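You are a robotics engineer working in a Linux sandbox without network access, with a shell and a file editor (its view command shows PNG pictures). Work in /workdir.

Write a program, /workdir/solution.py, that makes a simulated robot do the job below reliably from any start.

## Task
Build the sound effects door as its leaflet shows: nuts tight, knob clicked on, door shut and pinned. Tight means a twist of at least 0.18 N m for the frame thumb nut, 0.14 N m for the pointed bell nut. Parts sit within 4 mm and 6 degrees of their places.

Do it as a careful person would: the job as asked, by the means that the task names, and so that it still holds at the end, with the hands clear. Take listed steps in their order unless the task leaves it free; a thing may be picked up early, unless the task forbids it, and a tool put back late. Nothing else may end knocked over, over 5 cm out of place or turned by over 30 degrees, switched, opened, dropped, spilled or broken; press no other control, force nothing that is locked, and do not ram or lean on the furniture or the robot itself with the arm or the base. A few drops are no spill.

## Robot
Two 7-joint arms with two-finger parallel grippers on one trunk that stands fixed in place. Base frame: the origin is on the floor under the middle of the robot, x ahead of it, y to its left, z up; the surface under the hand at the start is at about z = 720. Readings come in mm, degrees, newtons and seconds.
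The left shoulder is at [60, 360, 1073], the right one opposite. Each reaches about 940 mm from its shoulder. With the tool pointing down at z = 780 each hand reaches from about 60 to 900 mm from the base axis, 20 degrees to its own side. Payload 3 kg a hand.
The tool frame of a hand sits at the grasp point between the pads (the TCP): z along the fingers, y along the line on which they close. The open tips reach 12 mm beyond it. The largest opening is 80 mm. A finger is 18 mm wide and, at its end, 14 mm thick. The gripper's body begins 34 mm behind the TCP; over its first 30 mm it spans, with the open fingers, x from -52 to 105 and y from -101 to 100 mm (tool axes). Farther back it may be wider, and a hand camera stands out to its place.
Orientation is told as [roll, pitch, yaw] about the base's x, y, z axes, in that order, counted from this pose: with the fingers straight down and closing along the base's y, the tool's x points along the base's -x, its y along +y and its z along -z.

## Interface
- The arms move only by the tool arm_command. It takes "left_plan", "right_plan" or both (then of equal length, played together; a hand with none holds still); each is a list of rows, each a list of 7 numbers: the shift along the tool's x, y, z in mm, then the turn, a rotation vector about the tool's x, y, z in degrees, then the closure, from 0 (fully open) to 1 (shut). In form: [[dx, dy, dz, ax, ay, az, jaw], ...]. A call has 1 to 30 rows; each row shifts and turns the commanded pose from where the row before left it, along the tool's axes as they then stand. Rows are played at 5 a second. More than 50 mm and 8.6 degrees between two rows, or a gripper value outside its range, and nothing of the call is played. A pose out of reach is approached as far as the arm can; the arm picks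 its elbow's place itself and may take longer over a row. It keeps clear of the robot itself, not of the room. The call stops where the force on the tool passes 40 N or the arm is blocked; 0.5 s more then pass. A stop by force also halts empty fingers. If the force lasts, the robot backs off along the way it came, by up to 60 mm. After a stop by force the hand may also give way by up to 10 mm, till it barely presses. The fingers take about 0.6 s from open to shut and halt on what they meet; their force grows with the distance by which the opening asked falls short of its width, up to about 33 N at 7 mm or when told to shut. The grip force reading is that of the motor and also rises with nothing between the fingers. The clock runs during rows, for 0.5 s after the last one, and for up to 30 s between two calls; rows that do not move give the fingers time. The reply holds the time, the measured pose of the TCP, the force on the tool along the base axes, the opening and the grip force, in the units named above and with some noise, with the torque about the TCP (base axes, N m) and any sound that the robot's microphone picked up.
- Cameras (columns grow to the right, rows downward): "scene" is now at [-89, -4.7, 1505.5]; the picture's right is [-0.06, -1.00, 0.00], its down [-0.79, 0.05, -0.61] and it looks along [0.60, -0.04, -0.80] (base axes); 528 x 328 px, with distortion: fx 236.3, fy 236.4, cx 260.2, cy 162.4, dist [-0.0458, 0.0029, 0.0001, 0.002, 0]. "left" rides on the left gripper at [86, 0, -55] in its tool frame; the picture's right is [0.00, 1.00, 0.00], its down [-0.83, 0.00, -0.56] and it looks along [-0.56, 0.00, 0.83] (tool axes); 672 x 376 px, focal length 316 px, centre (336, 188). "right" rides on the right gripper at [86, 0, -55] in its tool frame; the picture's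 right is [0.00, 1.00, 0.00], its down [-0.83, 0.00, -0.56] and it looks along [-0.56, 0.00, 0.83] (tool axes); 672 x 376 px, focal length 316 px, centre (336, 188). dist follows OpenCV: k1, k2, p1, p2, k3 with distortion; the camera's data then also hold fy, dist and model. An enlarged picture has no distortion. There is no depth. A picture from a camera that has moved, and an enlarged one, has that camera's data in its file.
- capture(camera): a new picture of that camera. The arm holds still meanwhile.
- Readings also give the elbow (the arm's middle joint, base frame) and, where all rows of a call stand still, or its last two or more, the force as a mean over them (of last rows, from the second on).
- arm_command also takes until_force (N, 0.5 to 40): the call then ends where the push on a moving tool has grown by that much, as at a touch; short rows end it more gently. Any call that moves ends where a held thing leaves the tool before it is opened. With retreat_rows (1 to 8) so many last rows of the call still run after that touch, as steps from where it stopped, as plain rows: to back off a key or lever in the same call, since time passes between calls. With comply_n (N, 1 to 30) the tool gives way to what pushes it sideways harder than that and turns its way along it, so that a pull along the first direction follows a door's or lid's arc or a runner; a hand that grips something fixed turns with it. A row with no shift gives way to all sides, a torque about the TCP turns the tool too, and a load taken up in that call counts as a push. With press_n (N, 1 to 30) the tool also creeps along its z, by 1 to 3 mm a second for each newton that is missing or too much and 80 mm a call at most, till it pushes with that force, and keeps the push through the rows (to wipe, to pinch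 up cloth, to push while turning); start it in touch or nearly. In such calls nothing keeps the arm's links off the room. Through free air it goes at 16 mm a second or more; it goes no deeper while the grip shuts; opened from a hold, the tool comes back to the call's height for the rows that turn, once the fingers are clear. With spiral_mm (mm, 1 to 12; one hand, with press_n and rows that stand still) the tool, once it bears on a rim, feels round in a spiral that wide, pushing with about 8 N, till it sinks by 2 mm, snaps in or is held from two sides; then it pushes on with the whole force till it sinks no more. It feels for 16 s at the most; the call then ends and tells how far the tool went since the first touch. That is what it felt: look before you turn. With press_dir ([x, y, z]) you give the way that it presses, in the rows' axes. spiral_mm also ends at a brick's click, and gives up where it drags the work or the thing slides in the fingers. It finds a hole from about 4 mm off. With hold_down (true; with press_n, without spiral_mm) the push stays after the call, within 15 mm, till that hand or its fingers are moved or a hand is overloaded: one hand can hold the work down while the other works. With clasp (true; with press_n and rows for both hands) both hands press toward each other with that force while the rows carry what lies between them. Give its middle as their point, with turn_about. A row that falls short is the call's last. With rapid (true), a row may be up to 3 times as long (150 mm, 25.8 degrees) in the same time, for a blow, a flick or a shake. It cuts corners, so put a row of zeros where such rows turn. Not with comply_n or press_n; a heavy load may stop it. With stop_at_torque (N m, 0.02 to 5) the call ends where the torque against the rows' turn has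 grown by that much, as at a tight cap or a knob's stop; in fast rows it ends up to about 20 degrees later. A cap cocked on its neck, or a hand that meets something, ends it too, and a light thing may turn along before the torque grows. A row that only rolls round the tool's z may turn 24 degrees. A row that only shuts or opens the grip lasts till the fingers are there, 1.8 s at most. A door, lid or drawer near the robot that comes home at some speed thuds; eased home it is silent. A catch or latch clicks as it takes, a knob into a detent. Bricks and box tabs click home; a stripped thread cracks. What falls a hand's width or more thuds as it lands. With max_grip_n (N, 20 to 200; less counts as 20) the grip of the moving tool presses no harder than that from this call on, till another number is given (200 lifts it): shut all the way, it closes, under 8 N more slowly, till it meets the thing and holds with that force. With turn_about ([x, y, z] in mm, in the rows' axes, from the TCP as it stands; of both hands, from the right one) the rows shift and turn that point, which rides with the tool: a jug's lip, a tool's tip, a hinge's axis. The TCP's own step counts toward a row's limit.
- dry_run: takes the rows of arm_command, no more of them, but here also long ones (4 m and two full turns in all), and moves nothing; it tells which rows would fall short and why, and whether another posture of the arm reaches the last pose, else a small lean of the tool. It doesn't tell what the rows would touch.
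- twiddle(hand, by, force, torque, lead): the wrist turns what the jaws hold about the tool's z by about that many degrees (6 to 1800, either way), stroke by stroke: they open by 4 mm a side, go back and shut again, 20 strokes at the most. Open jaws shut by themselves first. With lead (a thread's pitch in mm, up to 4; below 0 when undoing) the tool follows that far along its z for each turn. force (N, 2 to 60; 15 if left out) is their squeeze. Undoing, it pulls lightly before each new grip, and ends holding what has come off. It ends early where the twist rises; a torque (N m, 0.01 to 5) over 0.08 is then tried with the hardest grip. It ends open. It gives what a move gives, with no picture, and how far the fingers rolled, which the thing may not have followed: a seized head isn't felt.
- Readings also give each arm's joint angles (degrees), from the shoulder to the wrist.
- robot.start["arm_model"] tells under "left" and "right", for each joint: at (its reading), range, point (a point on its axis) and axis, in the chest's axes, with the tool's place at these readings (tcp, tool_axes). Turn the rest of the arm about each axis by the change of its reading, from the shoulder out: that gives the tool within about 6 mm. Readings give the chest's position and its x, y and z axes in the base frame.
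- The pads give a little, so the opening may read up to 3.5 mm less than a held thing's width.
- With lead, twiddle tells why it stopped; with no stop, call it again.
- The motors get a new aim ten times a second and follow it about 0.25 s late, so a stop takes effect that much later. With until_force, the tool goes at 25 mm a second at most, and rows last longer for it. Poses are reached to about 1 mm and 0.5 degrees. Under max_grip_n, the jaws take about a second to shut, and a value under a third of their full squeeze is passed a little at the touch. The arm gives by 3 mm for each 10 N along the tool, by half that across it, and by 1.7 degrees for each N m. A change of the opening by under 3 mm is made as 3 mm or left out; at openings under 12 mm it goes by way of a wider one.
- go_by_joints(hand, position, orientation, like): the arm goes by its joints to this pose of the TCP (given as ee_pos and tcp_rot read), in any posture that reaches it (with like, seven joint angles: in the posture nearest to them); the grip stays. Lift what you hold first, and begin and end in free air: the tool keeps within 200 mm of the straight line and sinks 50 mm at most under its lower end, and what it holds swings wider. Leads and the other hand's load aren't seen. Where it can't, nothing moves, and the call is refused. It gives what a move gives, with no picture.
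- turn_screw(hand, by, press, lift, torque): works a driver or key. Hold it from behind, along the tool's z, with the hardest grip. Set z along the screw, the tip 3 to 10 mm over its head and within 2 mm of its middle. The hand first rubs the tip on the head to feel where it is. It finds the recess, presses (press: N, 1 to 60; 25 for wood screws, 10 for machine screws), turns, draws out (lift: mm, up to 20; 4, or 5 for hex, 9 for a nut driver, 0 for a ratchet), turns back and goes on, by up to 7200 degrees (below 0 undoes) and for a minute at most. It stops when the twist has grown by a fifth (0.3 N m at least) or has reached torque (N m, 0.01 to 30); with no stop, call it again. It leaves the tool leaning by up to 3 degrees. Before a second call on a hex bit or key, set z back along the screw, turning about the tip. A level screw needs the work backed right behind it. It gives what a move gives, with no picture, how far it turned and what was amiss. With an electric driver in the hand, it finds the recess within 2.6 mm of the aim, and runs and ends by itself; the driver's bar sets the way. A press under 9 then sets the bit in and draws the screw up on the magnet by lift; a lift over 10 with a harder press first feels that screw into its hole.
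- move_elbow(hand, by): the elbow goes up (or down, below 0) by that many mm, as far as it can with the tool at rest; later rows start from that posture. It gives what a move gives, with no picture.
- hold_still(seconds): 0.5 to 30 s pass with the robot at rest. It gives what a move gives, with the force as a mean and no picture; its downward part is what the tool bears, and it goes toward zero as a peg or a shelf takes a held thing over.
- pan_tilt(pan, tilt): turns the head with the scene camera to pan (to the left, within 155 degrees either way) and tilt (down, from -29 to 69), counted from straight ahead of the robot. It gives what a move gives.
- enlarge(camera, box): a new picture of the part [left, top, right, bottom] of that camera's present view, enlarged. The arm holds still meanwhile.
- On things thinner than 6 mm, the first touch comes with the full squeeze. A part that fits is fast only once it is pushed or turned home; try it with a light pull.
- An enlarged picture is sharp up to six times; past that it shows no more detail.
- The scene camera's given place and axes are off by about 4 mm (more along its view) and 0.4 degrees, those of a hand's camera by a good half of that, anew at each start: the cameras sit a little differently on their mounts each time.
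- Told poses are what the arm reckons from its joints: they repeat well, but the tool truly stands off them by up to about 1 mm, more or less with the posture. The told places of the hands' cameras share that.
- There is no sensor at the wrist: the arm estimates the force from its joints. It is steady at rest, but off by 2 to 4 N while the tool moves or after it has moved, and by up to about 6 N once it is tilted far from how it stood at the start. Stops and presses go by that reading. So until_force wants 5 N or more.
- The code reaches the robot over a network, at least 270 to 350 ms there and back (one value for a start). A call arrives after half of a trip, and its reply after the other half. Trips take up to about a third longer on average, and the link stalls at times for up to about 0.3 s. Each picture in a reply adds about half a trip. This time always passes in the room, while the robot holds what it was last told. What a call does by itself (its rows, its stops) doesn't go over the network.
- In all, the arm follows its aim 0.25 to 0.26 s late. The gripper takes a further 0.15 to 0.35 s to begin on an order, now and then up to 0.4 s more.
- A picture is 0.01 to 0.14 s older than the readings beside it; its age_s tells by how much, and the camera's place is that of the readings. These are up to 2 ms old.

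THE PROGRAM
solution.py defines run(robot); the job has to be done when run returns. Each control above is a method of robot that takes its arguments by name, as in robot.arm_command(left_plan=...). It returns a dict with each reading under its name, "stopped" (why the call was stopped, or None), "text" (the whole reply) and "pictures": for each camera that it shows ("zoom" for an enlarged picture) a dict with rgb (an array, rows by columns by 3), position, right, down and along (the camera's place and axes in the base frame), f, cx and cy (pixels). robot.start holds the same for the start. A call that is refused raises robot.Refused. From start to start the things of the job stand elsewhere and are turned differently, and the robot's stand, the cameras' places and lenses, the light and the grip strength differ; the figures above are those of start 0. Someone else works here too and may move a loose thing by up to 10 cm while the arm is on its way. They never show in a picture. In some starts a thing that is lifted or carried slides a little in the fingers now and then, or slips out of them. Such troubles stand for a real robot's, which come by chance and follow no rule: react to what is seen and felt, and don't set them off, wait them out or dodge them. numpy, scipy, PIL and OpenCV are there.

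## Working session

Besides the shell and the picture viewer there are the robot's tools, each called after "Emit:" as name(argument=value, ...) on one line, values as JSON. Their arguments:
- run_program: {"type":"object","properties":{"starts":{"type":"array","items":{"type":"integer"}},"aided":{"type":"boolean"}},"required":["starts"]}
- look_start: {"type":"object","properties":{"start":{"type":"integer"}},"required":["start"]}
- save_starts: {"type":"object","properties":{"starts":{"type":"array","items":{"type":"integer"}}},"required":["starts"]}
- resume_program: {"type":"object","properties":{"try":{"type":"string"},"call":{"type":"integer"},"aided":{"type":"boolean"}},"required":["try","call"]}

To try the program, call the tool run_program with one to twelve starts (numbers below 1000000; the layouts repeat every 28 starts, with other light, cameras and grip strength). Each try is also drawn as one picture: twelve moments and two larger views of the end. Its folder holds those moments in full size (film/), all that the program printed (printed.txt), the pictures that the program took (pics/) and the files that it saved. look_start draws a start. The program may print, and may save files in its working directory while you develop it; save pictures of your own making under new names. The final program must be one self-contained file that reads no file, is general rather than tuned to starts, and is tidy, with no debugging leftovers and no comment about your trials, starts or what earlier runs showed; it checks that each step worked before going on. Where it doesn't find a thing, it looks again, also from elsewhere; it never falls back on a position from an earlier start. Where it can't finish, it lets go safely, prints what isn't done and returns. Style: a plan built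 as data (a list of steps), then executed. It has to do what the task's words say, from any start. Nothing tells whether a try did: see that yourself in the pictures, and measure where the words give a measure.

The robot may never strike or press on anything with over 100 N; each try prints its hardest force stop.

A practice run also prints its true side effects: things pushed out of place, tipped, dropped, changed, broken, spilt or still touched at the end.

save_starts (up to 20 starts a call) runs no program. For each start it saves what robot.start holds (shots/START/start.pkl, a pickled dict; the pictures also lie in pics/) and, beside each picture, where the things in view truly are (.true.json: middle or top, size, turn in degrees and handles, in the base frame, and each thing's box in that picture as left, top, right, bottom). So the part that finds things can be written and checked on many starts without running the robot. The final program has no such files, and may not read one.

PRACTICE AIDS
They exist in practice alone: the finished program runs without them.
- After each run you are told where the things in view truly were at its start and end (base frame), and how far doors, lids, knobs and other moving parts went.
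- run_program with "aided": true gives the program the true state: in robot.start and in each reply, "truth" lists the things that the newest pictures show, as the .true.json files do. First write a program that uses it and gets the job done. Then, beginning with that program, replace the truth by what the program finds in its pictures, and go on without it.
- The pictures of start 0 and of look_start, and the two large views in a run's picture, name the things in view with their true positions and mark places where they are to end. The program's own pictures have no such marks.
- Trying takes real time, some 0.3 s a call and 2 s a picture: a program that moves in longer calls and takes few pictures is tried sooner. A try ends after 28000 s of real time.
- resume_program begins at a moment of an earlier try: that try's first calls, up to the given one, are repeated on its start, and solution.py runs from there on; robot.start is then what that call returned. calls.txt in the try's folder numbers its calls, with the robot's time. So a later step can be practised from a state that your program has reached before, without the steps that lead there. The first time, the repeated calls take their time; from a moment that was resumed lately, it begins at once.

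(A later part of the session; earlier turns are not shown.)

View /workdir/v/b.png

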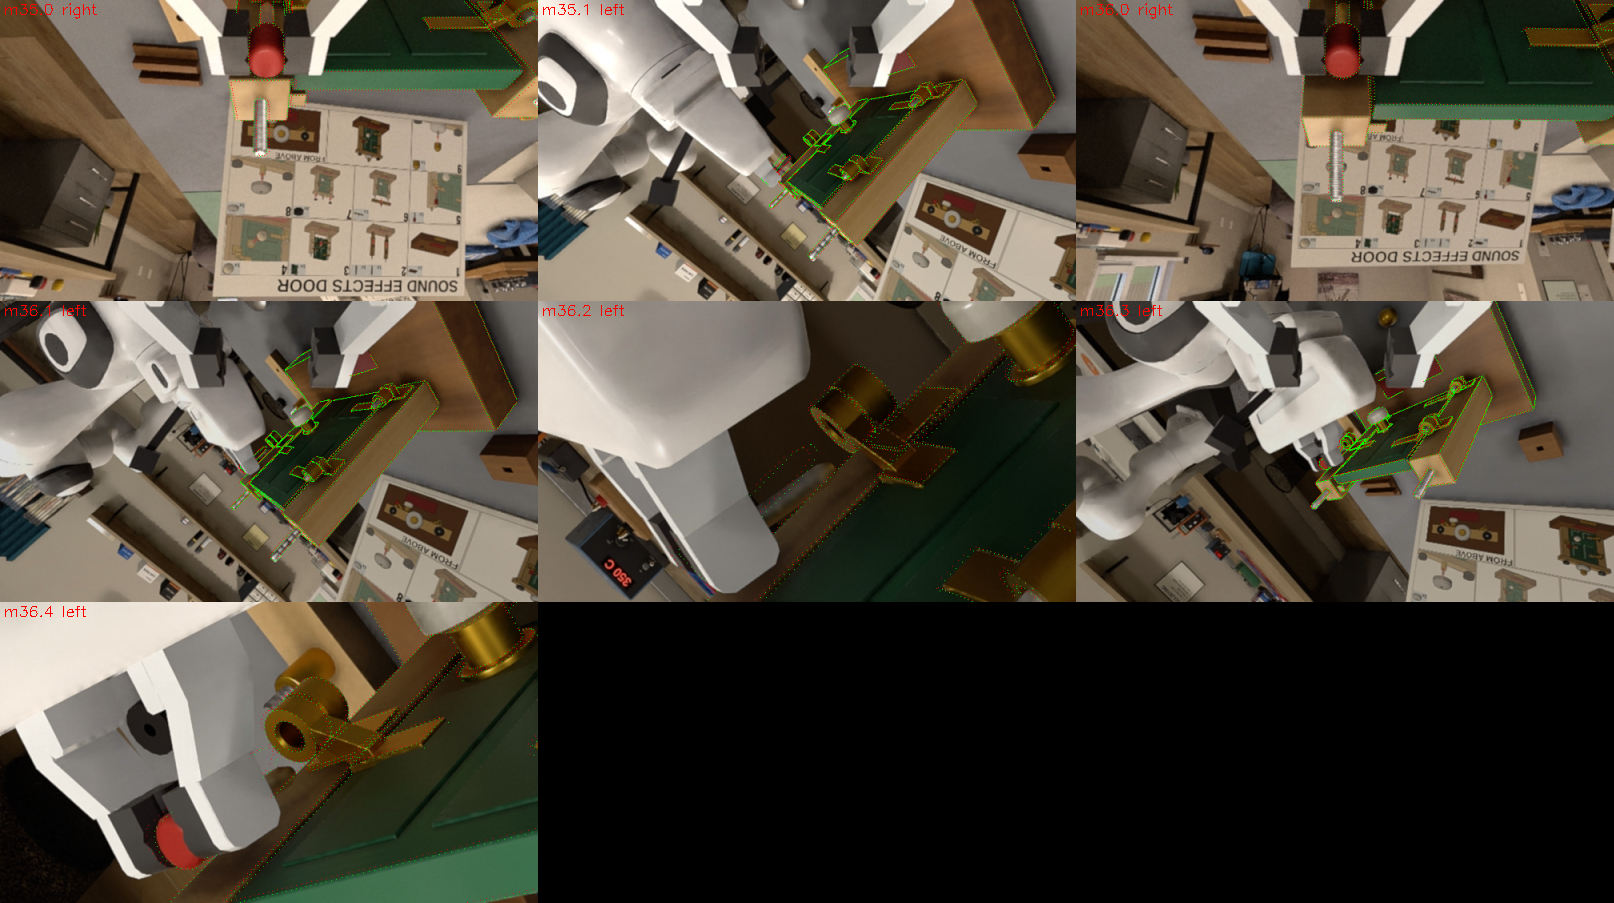

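View /workdir/v/a.png

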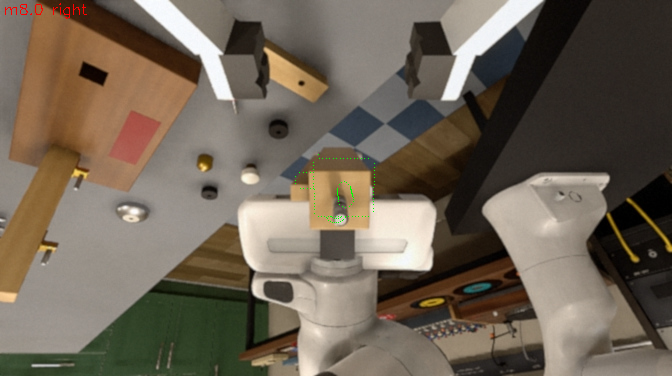

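```bash
cd /workdir && cat build.sh && wc -l src/* && cp -r src src_bak_f && cat src/00_head* src/10_geometry* src/60_arm*
```

```text
#!/bin/bash
cd /workdir; cat src/*.py > solution.py
if [ "$1" == "dev" ]; then shift; cat dev/harness.py "$@" >> solution.py; fi
python3 -m py_compile solution.py; python3 -m pyflakes solution.py 2>/dev/null | grep -v "redefinition\|imported but" | head
    16 src/00_head.py
    79 src/10_geometry.py
   151 src/20_shapes.py
   201 src/30_parts.py
    74 src/40_picture.py
   132 src/45_fit.py
   233 src/47_find.py
   197 src/50_kinematics.py
   127 src/55_grips.py
   223 src/60_arm.py
   155 src/70_cell.py
   348 src/75_choice.py
   243 src/77_survey.py
   283 src/80_skills.py
   128 src/85_actions.py
    66 src/90_plan.py
    94 src/95_run.py
  2750 total
"""Builds the sound effects door as its leaflet shows.

Lengths are in mm and angles in degrees; poses are 4x4 matrices in the base frame.
Seen from the front of the finished door, a part's x points right, y back and z up.
"""
import contextlib
import functools
import itertools
from dataclasses import dataclass

import cv2
import numpy as np
from scipy.sparse.csgraph import dijkstra
from scipy.spatial import cKDTree
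from scipy.spatial.transform import Rotation


# ---------------------------------------------------------------- geometry

X, Y, Z = np.eye(3)
TABLE_Z = 720.0
TOOL_DOWN = np.diag([-1.0, 1.0, -1.0, 1.0])
CHANCE = np.random.default_rng(0)


def unit(v):
    v = np.asarray(v, float)
    return v / np.maximum(np.linalg.norm(v, axis=-1, keepdims=True), 1e-12)


def dot(a, b):
    return np.einsum("...i,...i->...", a, b)


def frame(rotation=np.eye(3), position=(0, 0, 0)):
    pose = np.zeros(np.shape(rotation)[:-2] + (4, 4))
    pose[..., :3, :3], pose[..., :3, 3], pose[..., 3, 3] = rotation, position, 1
    return pose


def shift(*xyz):
    return frame(position=xyz[0] if len(xyz) == 1 else xyz)


def turn(axis, degrees):
    return frame(Rotation.from_rotvec(unit(axis) * degrees, degrees=True).as_matrix())


def inv(pose):
    return frame(pose[:3, :3].T, -pose[:3, :3].T @ pose[:3, 3])


def apply(pose, points):
    return np.asarray(points, float) @ pose[:3, :3].T + pose[:3, 3]


def apply_each(poses, points):
    """The points as each of many poses places them."""
    return np.float32(points) @ np.float32(poses[:, :3, :3].transpose(0, 2, 1)) + np.float32(poses[:, None, :3, 3])


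def twist(pose):
    """A pose as its shift and its rotation vector."""
    return np.r_[pose[:3, 3], Rotation.from_matrix(pose[:3, :3]).as_rotvec(degrees=True)]


def from_twist(six):
    return frame(Rotation.from_rotvec(six[..., 3:], degrees=True).as_matrix(), six[..., :3])


def gap(a, b):
    """The distance and the angle between two poses."""
    step = twist(inv(a) @ b)
    return np.linalg.norm(step[:3]), np.linalg.norm(step[3:])


def angle_between(a, b):
    return np.degrees(np.arccos(np.clip(dot(unit(a), unit(b)), -1, 1)))


def align(a, b):
    """The smallest turn that takes direction a to direction b."""
    axis = np.cross(a, b)
    if np.linalg.norm(axis) < 1e-9:
        axis = np.cross(a, X if abs(unit(a)[0]) < 0.9 else Y)
    return turn(axis, angle_between(a, b))


def heading(degrees):
    return np.array([np.cos(np.radians(degrees)), np.sin(np.radians(degrees)), 0.0])


def azimuth(v):
    return np.degrees(np.arctan2(v[1], v[0]))



# ---------------------------------------------------------------- moving an arm


class Trouble(Exception):
    """A step did not go as it should."""


def told_angles(tool):
    """A tool's roll, pitch and yaw as the robot counts them."""
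    yaw = azimuth(-tool[:, 0])
    rest = turn(Z, -yaw) @ tool @ TOOL_DOWN
    return [float(angle) for angle in (azimuth((rest[1, 1], -rest[1, 2])), azimuth((rest[0, 0], -rest[2, 0])), yaw)]


class Arm(Kinematics):
    """One arm with its gripper and its camera."""

    def __init__(self, cell, side):
        super().__init__(side, cell.robot.start)
        self.cell, self.side = cell, side
        self.jaw, self.lens, self.vias = 0.0, LENS, []
        self.load, self.grip, self.in_hand = None, None, None
        parking = shift(330, 520 if side == "left" else -520, 1100) @ TOOL_DOWN
        postures, strains = self.postures(parking[None])
        self.parked = postures[0, np.argmin(strains[0])]

    def reading(self, name):
        return np.array(self.cell.readings[f"{self.side}_{name}"], float)

    @property
    def pose(self):
        angles = Rotation.from_euler("xyz", self.reading("tcp_rot"), degrees=True)
        return frame(angles.as_matrix(), self.reading("ee_pos")) @ TOOL_DOWN

    @property
    def joints(self):
        return self.from_reading(self.reading("joint angles"))

    @property
    def opening(self):
        return float(self.reading("grip_width"))

    @property
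    def other(self):
        return next(arm for arm in self.cell.arms if arm is not self)

    def solids(self, joints, loaded=True):
        """The solids of the arm, its hand and its load, each with its poses for many postures."""
        tools = self.tool(np.atleast_2d(joints))
        load = carry(tools @ self.in_hand, self.load.shape.solids) if self.load and loaded else []
        return hand_solids(tools, self.opening) + load + self.link_solids(joints)

    def berth(self, joints=None):
        """The arm's solids as the other arm must reckon with them: the robot keeps its links well apart."""
        joints = self.joints if joints is None else joints
        links = [(poses, half + BERTH, is_round) for poses, half, is_round in self.link_solids(joints)]
        return self.solids(joints) + links

    def play(self, poses, **options):
        """Leads the tool through the poses, one a row, and returns the last reply."""
        steps = [twist(inv(a) @ b) for a, b in zip([self.pose] + list(poses), poses)]
        rows = [[*map(float, step), self.jaw] for step in steps]
        for first in range(0, len(rows), 30):
            reply = self.cell.call("arm_command", **{f"{self.side}_plan": rows[first:first + 30]}, **options)
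            if reply["stopped"]:
                break
        return reply

    def line(self, goal, stride=20.0, rest=0, **options):
        """Moves the tool straight to the goal, by about stride mm a row."""
        start = self.pose
        step = twist(inv(start) @ goal)
        rows = int(np.ceil(max(np.linalg.norm(step[:3]) / stride, np.linalg.norm(step[3:]) / 5, 1)))
        poses = [start @ from_twist(step * (i + 1) / rows) for i in range(rows)]
        return self.play(poses + [goal] * rest, **options)

    def expect_free(self, reply):
        if reply["stopped"]:
            raise Trouble(f"the {self.side} arm was stopped: {reply['stopped']}")

    def glide(self, goal, stride=15.0, **options):
        """Moves straight through free air."""
        self.expect_free(self.line(goal, stride, **options))

    def set_opening(self, opening, **options):
        jaw = float(np.clip(1 - opening / 80, 0, 1))
        if jaw != self.jaw or abs(opening - self.opening) > 3:
            self.jaw = jaw
            self.play([self.pose] * 2, **options)

    def way_out(self, joints, room, margin):
        """The nearest posture with enough room that a straight move reaches without coming closer to anything."""
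        tool, here = self.tool(joints), room.clearance(self.solids(joints), margin)[0]
        directions = [Z, -tool[:3, 2], *(unit(heading(side) + rise * Z) for rise in (2, 0.5) for side in range(0, 360, 45))]
        directions, postures = np.array(directions), np.tile(joints, (len(directions), 1))
        best, most = joints, here
        for length in range(12, 260, 12):
            if most >= margin or not len(directions):
                break
            goals = np.array([shift(length * direction) @ tool for direction in directions])
            postures, reached = self.solve(goals, postures, 6)
            clear = np.where(reached, room.clearance(self.solids(postures), margin), -np.inf)
            if clear.max() > most:
                best, most = postures[clear.argmax()], clear.max()
            directions, postures = directions[clear > here - 1.5], postures[clear > here - 1.5]
        return best, most

    def passes(self, a, b, room, margin):
        way = np.linspace(a, b, int(np.abs(b - a).max() / 2) + 2)
        return all(room.clearance(self.solids(way[part]), margin).min() >= margin
                   for part in (slice(len(way) // 10, None, 5), slice(None)))

    def detour(self, start, end, room, margin):
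        """The shortest clear chain of postures from start to end; a load should stay over the table."""
        between = start + np.clip(CHANCE.uniform(-0.6, 1.6, (90, 1)), 0, 1) * (end - start)
        tools = self.tool(between)
        tools[:, :3, 3] += CHANCE.uniform((-260, -140, -60), (40, 140, 280), (90, 3))
        vias, reached = self.solve(tools, between, 20, 0.2)
        vias = np.vstack([vias[reached & (self.strain(vias) < MOST_STRAIN)], self.parked, *self.vias[-12:]])
        nodes = np.vstack([start, end, vias[room.clearance(self.solids(vias), 50) >= margin + 3]])
        points, clear = self.tool(nodes)[:, :3, 3], set()
        places, tolls = np.c_[nodes, points / 4], 8 + 50 * (bool(self.load) and self.cell.table.margin(points) < 50)
        lengths = np.linalg.norm(places[:, None] - places, axis=2) + np.reshape(tolls, (-1, 1)) + tolls
        for _ in range(250):
            nexts = dijkstra(lengths, indices=1, return_predecessors=True)[1]
            path = [0]
            while path[-1] not in (1, -9999):
                path.append(nexts[path[-1]])
            if path[-1] != 1:
                break
            for leg in sorted(set(zip(path, path[1:])) - clear):
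                if not self.passes(*nodes[list(leg)], room, margin):
                    lengths[leg] = lengths[leg[::-1]] = np.inf
                    break
                clear.add(leg)
            else:
                self.vias += list(nodes[path[1:-1]])
                return list(nodes[path])
        return None

    def route(self, source, goal, room, tightness=(0.85, 0.7, 0.55, 0.45)):
        """Postures that lead from one to another without touching anything, or None."""
        (start, first), (end, last) = (self.way_out(joints, room, 36) for joints in (source, goal))
        for margin in np.multiply(tightness, min(first, last)):
            way = [start, end] if self.passes(start, end, room, margin) else self.detour(start, end, room, margin)
            if way:
                return np.array([source, *way, goal])
        return None

    def travel(self, goal):
        """Takes the arm to a posture through free air, easing in and out."""
        if max(gap(self.pose, self.tool(goal))) < 2 and np.abs(goal - self.joints).max() < 25:
            return
        room = self.cell.room(self.other.berth())
        way = self.route(self.joints, goal, room)
        if way is None:
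            legs = [self.route(self.joints, self.parked, room), self.route(self.parked, goal, room)]
            if any(leg is None for leg in legs):
                raise Trouble(f"the {self.side} arm finds no clear way")
            way = np.vstack(legs)
        fine = np.vstack([np.linspace(a, b, 60) for a, b in zip(way, way[1:])])
        tools = self.tool(fine)
        steps = np.array([gap(a, b) for a, b in zip(tools, tools[1:])])
        cost = np.max([steps[:, 0] / 28, steps[:, 1] / 5.5, np.abs(np.diff(fine, axis=0)).max(axis=1) / 7], axis=0)
        along = np.r_[0, np.cumsum(cost)]
        share = np.linspace(0, 1, int(along[-1] * 1.05) + 3)[1:]
        marks = along[-1] * (share - 0.4 * np.sin(2 * np.pi * share) / (2 * np.pi))
        postures = np.array([np.interp(marks, along, joint) for joint in fine.T]).T
        self.expect_free(self.play(list(self.tool(postures))))
        if np.abs(goal - self.joints).max() > 25:
            self.take_posture(goal)

    def take_posture(self, goal):
        pose = self.tool(goal)
        self.expect_free(self.cell.call("go_by_joints", hand=self.side, position=pose[:3, 3].tolist(),
                                        orientation=told_angles(pose), like=self.to_reading(goal).tolist()))

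    def waiting(self):
        """The posture in which the arm keeps out of the way; a load stays over the table."""
        if not self.load:
            return self.parked
        tools = np.array([shift(x, np.sign(self.shoulder[1]) * y, 1120) @ TOOL_DOWN
                          for y in (480, 380, 280) for x in (400, 500, 600)])
        postures, strains = self.postures(tools[[np.argmax(self.cell.table.margin(tools[:, :3, 3]) > 70)]])
        return postures[0, np.argmin(strains[0])]

    def park(self):
        posture = self.waiting()
        if gap(self.pose, self.tool(posture))[0] > 20:
            self.travel(posture)

    def capture(self):
        data = self.cell.call("capture", camera=self.side)["pictures"][self.side]
        self.cell.readings[f"{self.side}_tcp_rot"] = told_angles(told_pose(data) @ inv(LENS))
        eye = (self.pose @ self.lens)[:3, 3]
        blockers = [solid for solid in self.cell.robot_solids() if distance_to(apply(inv(solid[0]), eye), *solid[1:]) > 20]
        return Picture(data, self.side, self.pose, self.lens, blockers)

    def rate(self, room, paths, openings):
        """Postures for short straight paths of tool poses, and their costs (infinite if one won't do)."""
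        count, length = paths.shape[:2]
        postures, costs = np.zeros((count, length, 7)), np.full(count, np.inf)
        hands = hand_solids(paths.reshape(-1, 4, 4), np.repeat(np.broadcast_to(openings, count), length))
        left = np.flatnonzero(height_over_table(hands).reshape(count, length).min(axis=1) > 1.2)
        if len(left):
            joints, strains = self.postures(paths[left, 0])
            postures[left, 0], costs[left] = joints[range(len(left)), strains.argmin(axis=1)], strains.min(axis=1)
        for k in range(1, length):
            left = np.flatnonzero(costs < MOST_STRAIN)
            if len(left):
                postures[left, k], reached = self.solve(paths[left, k], postures[left, k - 1], 18, 0.2)
                costs[left] = np.where(reached, np.maximum(costs[left], self.strain(postures[left, k])), np.inf)
        costs[costs >= MOST_STRAIN] = np.inf
        for k in range(length):
            left = np.flatnonzero(np.isfinite(costs))
            if len(left):
                hand = room.clearance([(poses[left * length + k], *rest) for poses, *rest in hands], 25, False)
                links = room.clearance(self.link_solids(postures[left, k]), 60)
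                costs[left] += np.where(hand > 1.5, (np.maximum(12 - hand, 0) / 12) ** 3 + (25 - hand) / 200, np.inf)
                costs[left] += np.where(links > 20, ((60 - links) / 40) ** 2 / 2, np.inf)
        return postures, costs
```

```bash
cd /workdir && cat src/50_kin* src/55_grips*
```

```text
# ---------------------------------------------------------------- the arms' build

LINKS = [turn(X, tilt) @ shift(out, 0, up) for out, up, tilt in (
    (0, 0, 0), (0, 0, -90), (0, 316, 90), (82.5, 0, 90), (-82.5, 384, -90), (0, 0, 90), (88, 0, 90))]
FLANGE_TO_TOOL = shift(0, 0, 207) @ turn(Z, 180)
EASY_POSTURE = np.array([0.0, 0, 0, -110, 0, 130, 0])
LENS = shift(85.63, 0, -54.55) @ turn(Y, -34.1) @ turn(Z, 90)
HAND_VIEW = np.array([1.0, 0.56])
PAD_MIDDLE = 3.5
MOST_STRAIN = 4.0
BERTH = 15.0


def slab(low, high, at=np.eye(4)):
    return Shape().box(low, high, at=at, edges=False).solids[0]


def rod(a, b, radius):
    a, b = np.array(a, float), np.array(b, float)
    return shift((a + b) / 2) @ align(Z, b - a), np.array([radius, radius, np.linalg.norm(b - a) / 2]), True


def arm_solids(mirror):
    """The solids of the right arm, or of its mirror image, each with the link that carries it."""
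    return [
        (2, rod((0, 0, -316), (0, 0, 0), 65)),
        (3, rod((0, 0, -80), (0, 0, 80), 70)),
        (4, rod((0, 0, -384), (0, 0, -200), 60)),
        (4, slab((-52, -69, -230), (52, 69, 0), shift(0, 59 * mirror, 0))),
        (4, rod((0, -10 * mirror, 0), (0, 128 * mirror, 0), 53)),
        (5, rod((0, 0, -48 * mirror), (0, 0, 20 * mirror), 50)),
        (5, slab((0, -48, -42), (88, 50, 42))),
        (6, rod((0, 0, -85), (0, 0, 30), 46)),
    ]


PALM_SOLIDS = [
    slab((-21, -103, -100), (21, 103, -34)),
    slab((-32, -32, -102), (32, 32, -85)),
    slab((-53, -18, -82), (-28, 18, -44)),
    slab((-14, -16, -15), (14, 16, 15), shift(94, 0, -66) @ turn(Y, -34)),
    rod((30, 0, -92), (90, 0, -66), 8),
    slab((-32, -92, -152), (32, 92, -100)),
    rod((0, 0, -200), (0, 0, -108), 46),
]
FINGER_SOLIDS = [
    slab((-8.8, 0, -5.5), (8.8, 14.5, 12)),
    slab((-9.6, 8, -16), (9.6, 21, -5.5)),
    slab((-10.5, 13, -34), (10.5, 26, -16)),
]
FINGER_EDGES = [
    ((-8.75, 1.5, -5.65), (-8.75, 7, -5.65)), ((8.75, 1.5, -5.55), (8.75, 8, -5.55)),
    ((8.75, 9.8, -5), (8.75, 9.8, 9)), ((8.75, 14.7, -5), (8.75, 14.6, 9)), ((6.5, 2, 11.6), (6.5, 13, 11.6)),
    ((8.75, 16.05, -6), (10.5, 24.35, -21)), ((-8.75, 7.95, -6), (-10.5, 17.1, -21)),
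]


def open_fingers():
    """The edges of the wide open fingers that the hand's own camera sees."""
    shape, facing = Shape(), unit(X - Z)
    for ends, side in itertools.product(FINGER_EDGES, (1, -1)):
        shape.line(*(np.add(ends, 40 * Y) * (1, side, 1)), facing, facing)
    return shape


def hand_solids(tools, openings):
    """The solids of a hand, each with its poses for many tool poses."""
    spread = np.tile(np.eye(4), (len(tools), 1, 1))
    spread[:, 1, 3] = np.divide(openings, 2)
    fingers = [tools @ side @ spread for side in (np.eye(4), turn(Z, 180))]
    return carry(tools, PALM_SOLIDS) + [solid for finger in fingers for solid in carry(finger, FINGER_SOLIDS)]


@functools.cache
def shut_fingers():
    """Points on the shut fingers, in the tool's frame."""
    return skin(single(hand_solids(np.eye(4)[None], 0))[len(PALM_SOLIDS):], 3.0)


def carry(poses, solids):
    return [(poses @ at, half, is_round) for at, half, is_round in solids]


def single(solids):
    """Solids that were given with many poses, in the first of these."""
    return [(poses[0], half, is_round) for poses, half, is_round in solids]


def every(solids):
    return [(pose, half, is_round) for poses, half, is_round in solids for pose in poses]


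class Kinematics:
    """One arm's joints. Angles are counted alike for both arms, whose readings mirror each other."""

    def __init__(self, side, start):
        model = start["arm_model"][side]
        mirror = 1 if side == "right" else -1
        self.signs, self.zeros = np.array([mirror, 1, mirror, -1, mirror, -1, mirror]), 180.0 * np.eye(7)[5]
        self.links = arm_solids(mirror)
        self.shoulder = np.add(start["chest position"], model["point"][0])
        self.low, self.high = np.sort(self.from_reading(np.array(model["range"]).T), axis=0)

    def from_reading(self, angles):
        return self.signs * np.asarray(angles) + self.zeros

    def to_reading(self, joints):
        return (joints - self.zeros) * self.signs

    def frames(self, joints):
        """The poses of the seven links and of the tool, for many postures at once."""
        angles = np.radians(joints)
        spins = np.zeros(angles.shape + (4, 4)) + np.eye(4)
        spins[..., 0, 0] = spins[..., 1, 1] = np.cos(angles)
        spins[..., 1, 0], spins[..., 0, 1] = np.sin(angles), -np.sin(angles)
        poses = [shift(self.shoulder)]
        for i, link in enumerate(LINKS):
            poses.append(poses[-1] @ link @ spins[..., i, :, :])
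        return np.stack(poses[1:] + [poses[-1] @ FLANGE_TO_TOOL], axis=-3)

    def tool(self, joints):
        return self.frames(joints)[..., 7, :, :]

    def link_solids(self, joints):
        frames = self.frames(np.atleast_2d(joints))
        return [(frames[:, link] @ at, half, is_round) for link, (at, half, is_round) in self.links]

    def solve(self, goals, joints, rounds=12, ease=0.0):
        """Postures near the given ones that reach the goals, and which of them do."""
        joints = np.array(joints, float)
        for done in range(rounds + 1):
            frames = self.frames(joints)
            tool, axes = frames[:, 7], frames[:, :7, :3, 2]
            spin = Rotation.from_matrix(goals[:, :3, :3] @ tool[:, :3, :3].transpose(0, 2, 1))
            miss = np.c_[(goals[:, :3, 3] - tool[:, :3, 3]) / 300, spin.as_rotvec()]
            if done == rounds:
                return joints, np.linalg.norm(miss, axis=1) < 0.003
            slopes = np.concatenate([np.cross(axes, tool[:, None, :3, 3] - frames[:, :7, :3, 3]) / 300, axes], axis=2)
            inverse = slopes @ np.linalg.inv(slopes.transpose(0, 2, 1) @ slopes + 5e-4 * np.eye(6))
            wish = np.radians(self.relief(joints)) * ease * (done < rounds - 6)
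            step = wish + (inverse @ (miss - dot(slopes.transpose(0, 2, 1), wish[:, None]))[..., None])[..., 0]
            step *= np.minimum(1, 0.4 / np.maximum(np.abs(step).max(axis=1, keepdims=True), 1e-9))
            joints = np.clip(joints + np.degrees(step), self.low + 2, self.high - 2)

    def relief(self, joints):
        """The change of each joint that would ease the posture."""
        pushed = np.maximum(self.low + 30 - joints, 0) - np.maximum(joints - self.high + 30, 0)
        return (EASY_POSTURE - joints) * np.array([0.2, 0.1, 0.6, 0, 0.25, 0, 0]) + pushed

    def strain(self, joints):
        """Near 0 for an easy posture; above 1 close to a joint's end or to full stretch."""
        room = np.minimum(joints - self.low, self.high - joints)
        room[..., 3] = np.minimum(room[..., 3], -joints[..., 3] - 27)
        cramped = (np.maximum(30 - room, 0) / 20) ** 3
        twisted = (joints - EASY_POSTURE) / np.array([200, 200, 100, 1e4, 220, 300, 500])
        return cramped.sum(axis=-1) + (twisted ** 2).sum(axis=-1)

    def postures(self, goals):
        """For each goal a few postures that reach it, with their strains (infinite for a miss)."""
        spins = (-150, -50, 50, 150)
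        seeds = np.tile(EASY_POSTURE, (len(goals), len(spins), 1))
        seeds[..., 0] = azimuth((goals[:, :3, 3] - 200 * goals[:, :3, 2] - self.shoulder).T)[:, None]
        seeds[..., 6] = np.clip(spins, self.low[6] + 10, self.high[6] - 10)
        joints, reached = self.solve(np.repeat(goals, len(spins), axis=0), seeds.reshape(-1, 7), 36, 0.5)
        strain = np.where(reached, self.strain(joints), np.inf)
        return joints.reshape(seeds.shape), strain.reshape(seeds.shape[:2])


def height_over_table(solids):
    """The height of the lowest point of solids, each given with many poses, for each of these poses."""
    heights = []
    for poses, half, is_round in solids:
        up = np.abs(poses[:, 2, :3])
        below = np.hypot(up[:, 0], up[:, 1]) * half[0] + up[:, 2] * half[2] if is_round else up @ half
        heights.append(poses[:, 2, 3] - below - TABLE_Z)
    return np.min(heights, axis=0)


class Room:
    """What an arm must keep clear of: the table and points on all things."""

    def __init__(self, points):
        self.points, self.tree = points, cKDTree(points)

    def clearance(self, solids, enough=30.0, table=True):
        """The least distance from solids, each given with many poses, for each of these poses."""
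        least = np.minimum(height_over_table(solids) if table else np.inf, np.full(len(solids[0][0]), float(enough)))
        for poses, half, is_round in solids:
            span = np.linalg.norm(half[1:] if is_round else half)
            nearest = self.tree.query(poses[:, :3, 3], distance_upper_bound=span + enough)[0]
            for i in np.flatnonzero((nearest - span < least) & (least > -5)):
                near = self.points[self.tree.query_ball_point(poses[i, :3, 3], span + max(least[i], 0) + 1e-3)]
                local = (near - poses[i, :3, 3]) @ poses[i, :3, :3]
                least[i] = distance_to(local, half, is_round).min(initial=least[i])
        return least



# ---------------------------------------------------------------- ways to hold a part

NUT_LEAN = 6


class Grip:
    """A pose of the tool in a part's frame, with the openings on the part and clear of it."""

    def __init__(self, tool, width, cost):
        self.tool, self.width, self.opening, self.cost = tool, width, width + 9, cost
        self.tilt = angle_between(tool[:3, 2], -Z)
        self.fits = True    # whether the part may be fitted in this grip


def holds(point, closing, width, tilts, cost=0.0, untilted=-Z):
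    """Pads round a point and closing along a line, with the tool tilted about that line (0 is from the top)."""
    found = []
    for tilt, side in itertools.product(tilts, (1, -1)):
        along, across = apply(turn(closing, tilt), untilted), side * closing
        pads = frame(np.array([np.cross(across, along), across, along]).T, point)
        found.append(Grip(pads @ shift(0, 0, -PAD_MIDDLE), width, cost))
    return found


def tip_drop(tilt):
    """How far the fingertips' lowest corner lies under the middle of the pads."""
    return 8.5 * abs(np.cos(np.radians(tilt))) + 8.75 * abs(np.sin(np.radians(tilt)))


def upright_holds(width, tips, tilts=(0, 14, 25, 35, 45, 53)):
    """Holds on a round part that keep the fingertips so high over its foot; the last ones reach a little farther."""
    cases = [(0, tilt, tilt / 200) for tilt in tilts] + [(6.5, 45, 1.2)]
    return [grip for back, tilt, cost in cases for grip in holds((back, 0, tips + tip_drop(tilt)), Y, width, [tilt], cost)]


def nut_holds(width, tips):
    """A nut can still be turned by a tool that leans a little, if no upright one reaches it."""
    return upright_holds(width, tips) + holds((0, 0, tips + tip_drop(NUT_LEAN)), Y, width, [NUT_LEAN], 2.5)


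def post_holds(x, y, width, middle):
    return (holds((x, y, 151), X, width, range(-120, 121, 15))
            + holds((x, y, middle), X, width, (70, 90, 110), 0.1)
            + holds((0, -1, -17), X, 20, (90, 105, 120, 135), 0.4))


def pin_holds():
    found = holds((0, 0, 42), Y, 13.5, (0, 10, 20), 0.1)
    for tilt in (40, 50, 65, 90, 115, 130):
        found += holds((tip_drop(90 - tilt) - 4.8, 0, 35), Y, 13.5, [tilt])
    for tilt in (65, 90, 115):
        found += holds((tip_drop(90 - tilt) - 4.8, 0, 14), Y, 5.6, [tilt], 0.3)
    for tilt in (0, 20, -20, 40, -40):
        found += holds((tip_drop(tilt) - 4.8, 0, PIN_LENGTH / 2), Z, PIN_LENGTH, [tilt], 0.8, -X)
    return found


HOLDS = {
    "hinge post": post_holds(0, -1, 28, 75),
    "latch post": post_holds(-4.55, 1, 37, 45),
    "door": holds((0, 0, 146), Y, 12, (0, 15, 30, -15, -30)),
    "lintel": [grip for x in (36, -36, 52, -52, 87, -87) for tilt in (0, 20, -20)
               for grip in holds((x, 0, 3 + tip_drop(tilt)), Y, 28, [tilt], abs(x) / 300 + abs(tilt) / 200)],
    "thumb nut": nut_holds(25.5, 3.5),
    "bell nut": nut_holds(21.5, 3.0),
    "dome": upright_holds(50, 2.0),
    "knob": upright_holds(27, 9.0),
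    "pin": pin_holds(),
}


PINCHES = {  # where else a part can be pinched: the point, the line of closing and the width
    "hinge post": [((0, 0, z), line, width) for z in (151, 75) for line, width in ((Y, 28), (unit(X - Y), 38.6))],
    "latch post": [(point, line, width) for z in (151, 45)
                   for point, line, width in (((-4.55, 1, z), X, 37), ((0, 0, z), Y, 28))],
    "door": [(KNUCKLE + (-1.5, 0, 5.5 + low), Z, 11) for low in (0, HINGE_SPACING)] + [(HASP_EYE - 3.5 * Z, Z, 7)],
    "lintel": [((x, 0, 9), line, width) for x in (36, -36, 87, -87) for line, width in ((Y, 28), (Z, LINTEL_HEIGHT))],
    "thumb nut": [((0, 0, 9.6), Y, 25.5), ((0, 0, 7.5), Z, 15)],
    "bell nut": [((0, 0, 8), Y, 21.5), ((0, 0, 11.75), Z, 23.5)],
    "dome": [((0, 0, 4), Y, 50)],
    "knob": [((0, 0, 18), Y, 27), ((0, 0, 13.25), Z, 26.5)],
    "pin": [((0, 0, 33), Y, 13.5)],
}


def fallen_holds(kind):
    """Holds from above for each way in which a part can come to lie, with the fingertips clear of the table."""
    found = []
    for rest, (point, line, width) in itertools.product(RESTS[kind], PINCHES[kind]):
        slope = abs(rest[2, :3] @ line)
        if slope < 0.4 and rest is not LAID_OUT[kind]:
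            up = unit(np.cross(np.cross(line, rest[2, :3]), line))
            depth = apply(rest, point)[2] - 2.5 - slope * (width / 2 + 19)
            for tilt in (0, 22, -22, 45, -45):
                found += holds(point + max(tip_drop(tilt) - depth, -2) * up, line, width, [tilt], 1 + abs(tilt) / 200, -up)
    if kind == "door":
        found += holds((0, 0, 11), Y, 12, (180, 150, 210), 1) + holds((-42, 0, 70), Y, 12, (-90, -120, -60), 1)
    for grip in found:
        grip.fits = False
    return found


def hands_of(grips, spin=np.eye(4), back=0.0, closed=False):
    tools = spin @ np.array([grip.tool for grip in grips]) @ shift(0, 0, -back)
    return hand_solids(tools, [grip.width if closed else grip.opening for grip in grips])


@functools.cache
def grips_for(kind):
    """All grips on a kind of part in which only the pads touch it."""
    grips = HOLDS[kind] + fallen_holds(kind)
    clear = Room(skin(SHAPES[kind].solids, 2.5)).clearance(hands_of(grips), table=False)
    return [grip for grip, room in zip(grips, clear) if room > 2.5]


@functools.cache
def partners(kind, first):
    """The grips in which a second hand can take a part from the first, with the part's spin between them."""
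    stages = (40, False), (0, False), (0, True)
    room = Room(skin([solid for stage in stages for solid in single(hands_of([first], np.eye(4), *stage))], 4.0))
    found = {}
    for spin in [turn(Z, angle) for angle in ((180, 90, 0) if kind in ROUND else (0,))]:
        clear = np.array([room.clearance(hands_of(grips_for(kind), spin, *stage), 8, False) for stage in stages]).T
        found |= {grip: spin for grip, free in zip(grips_for(kind), clear) if np.all(free > (4, 3.5, 1.9))}
    return found
```

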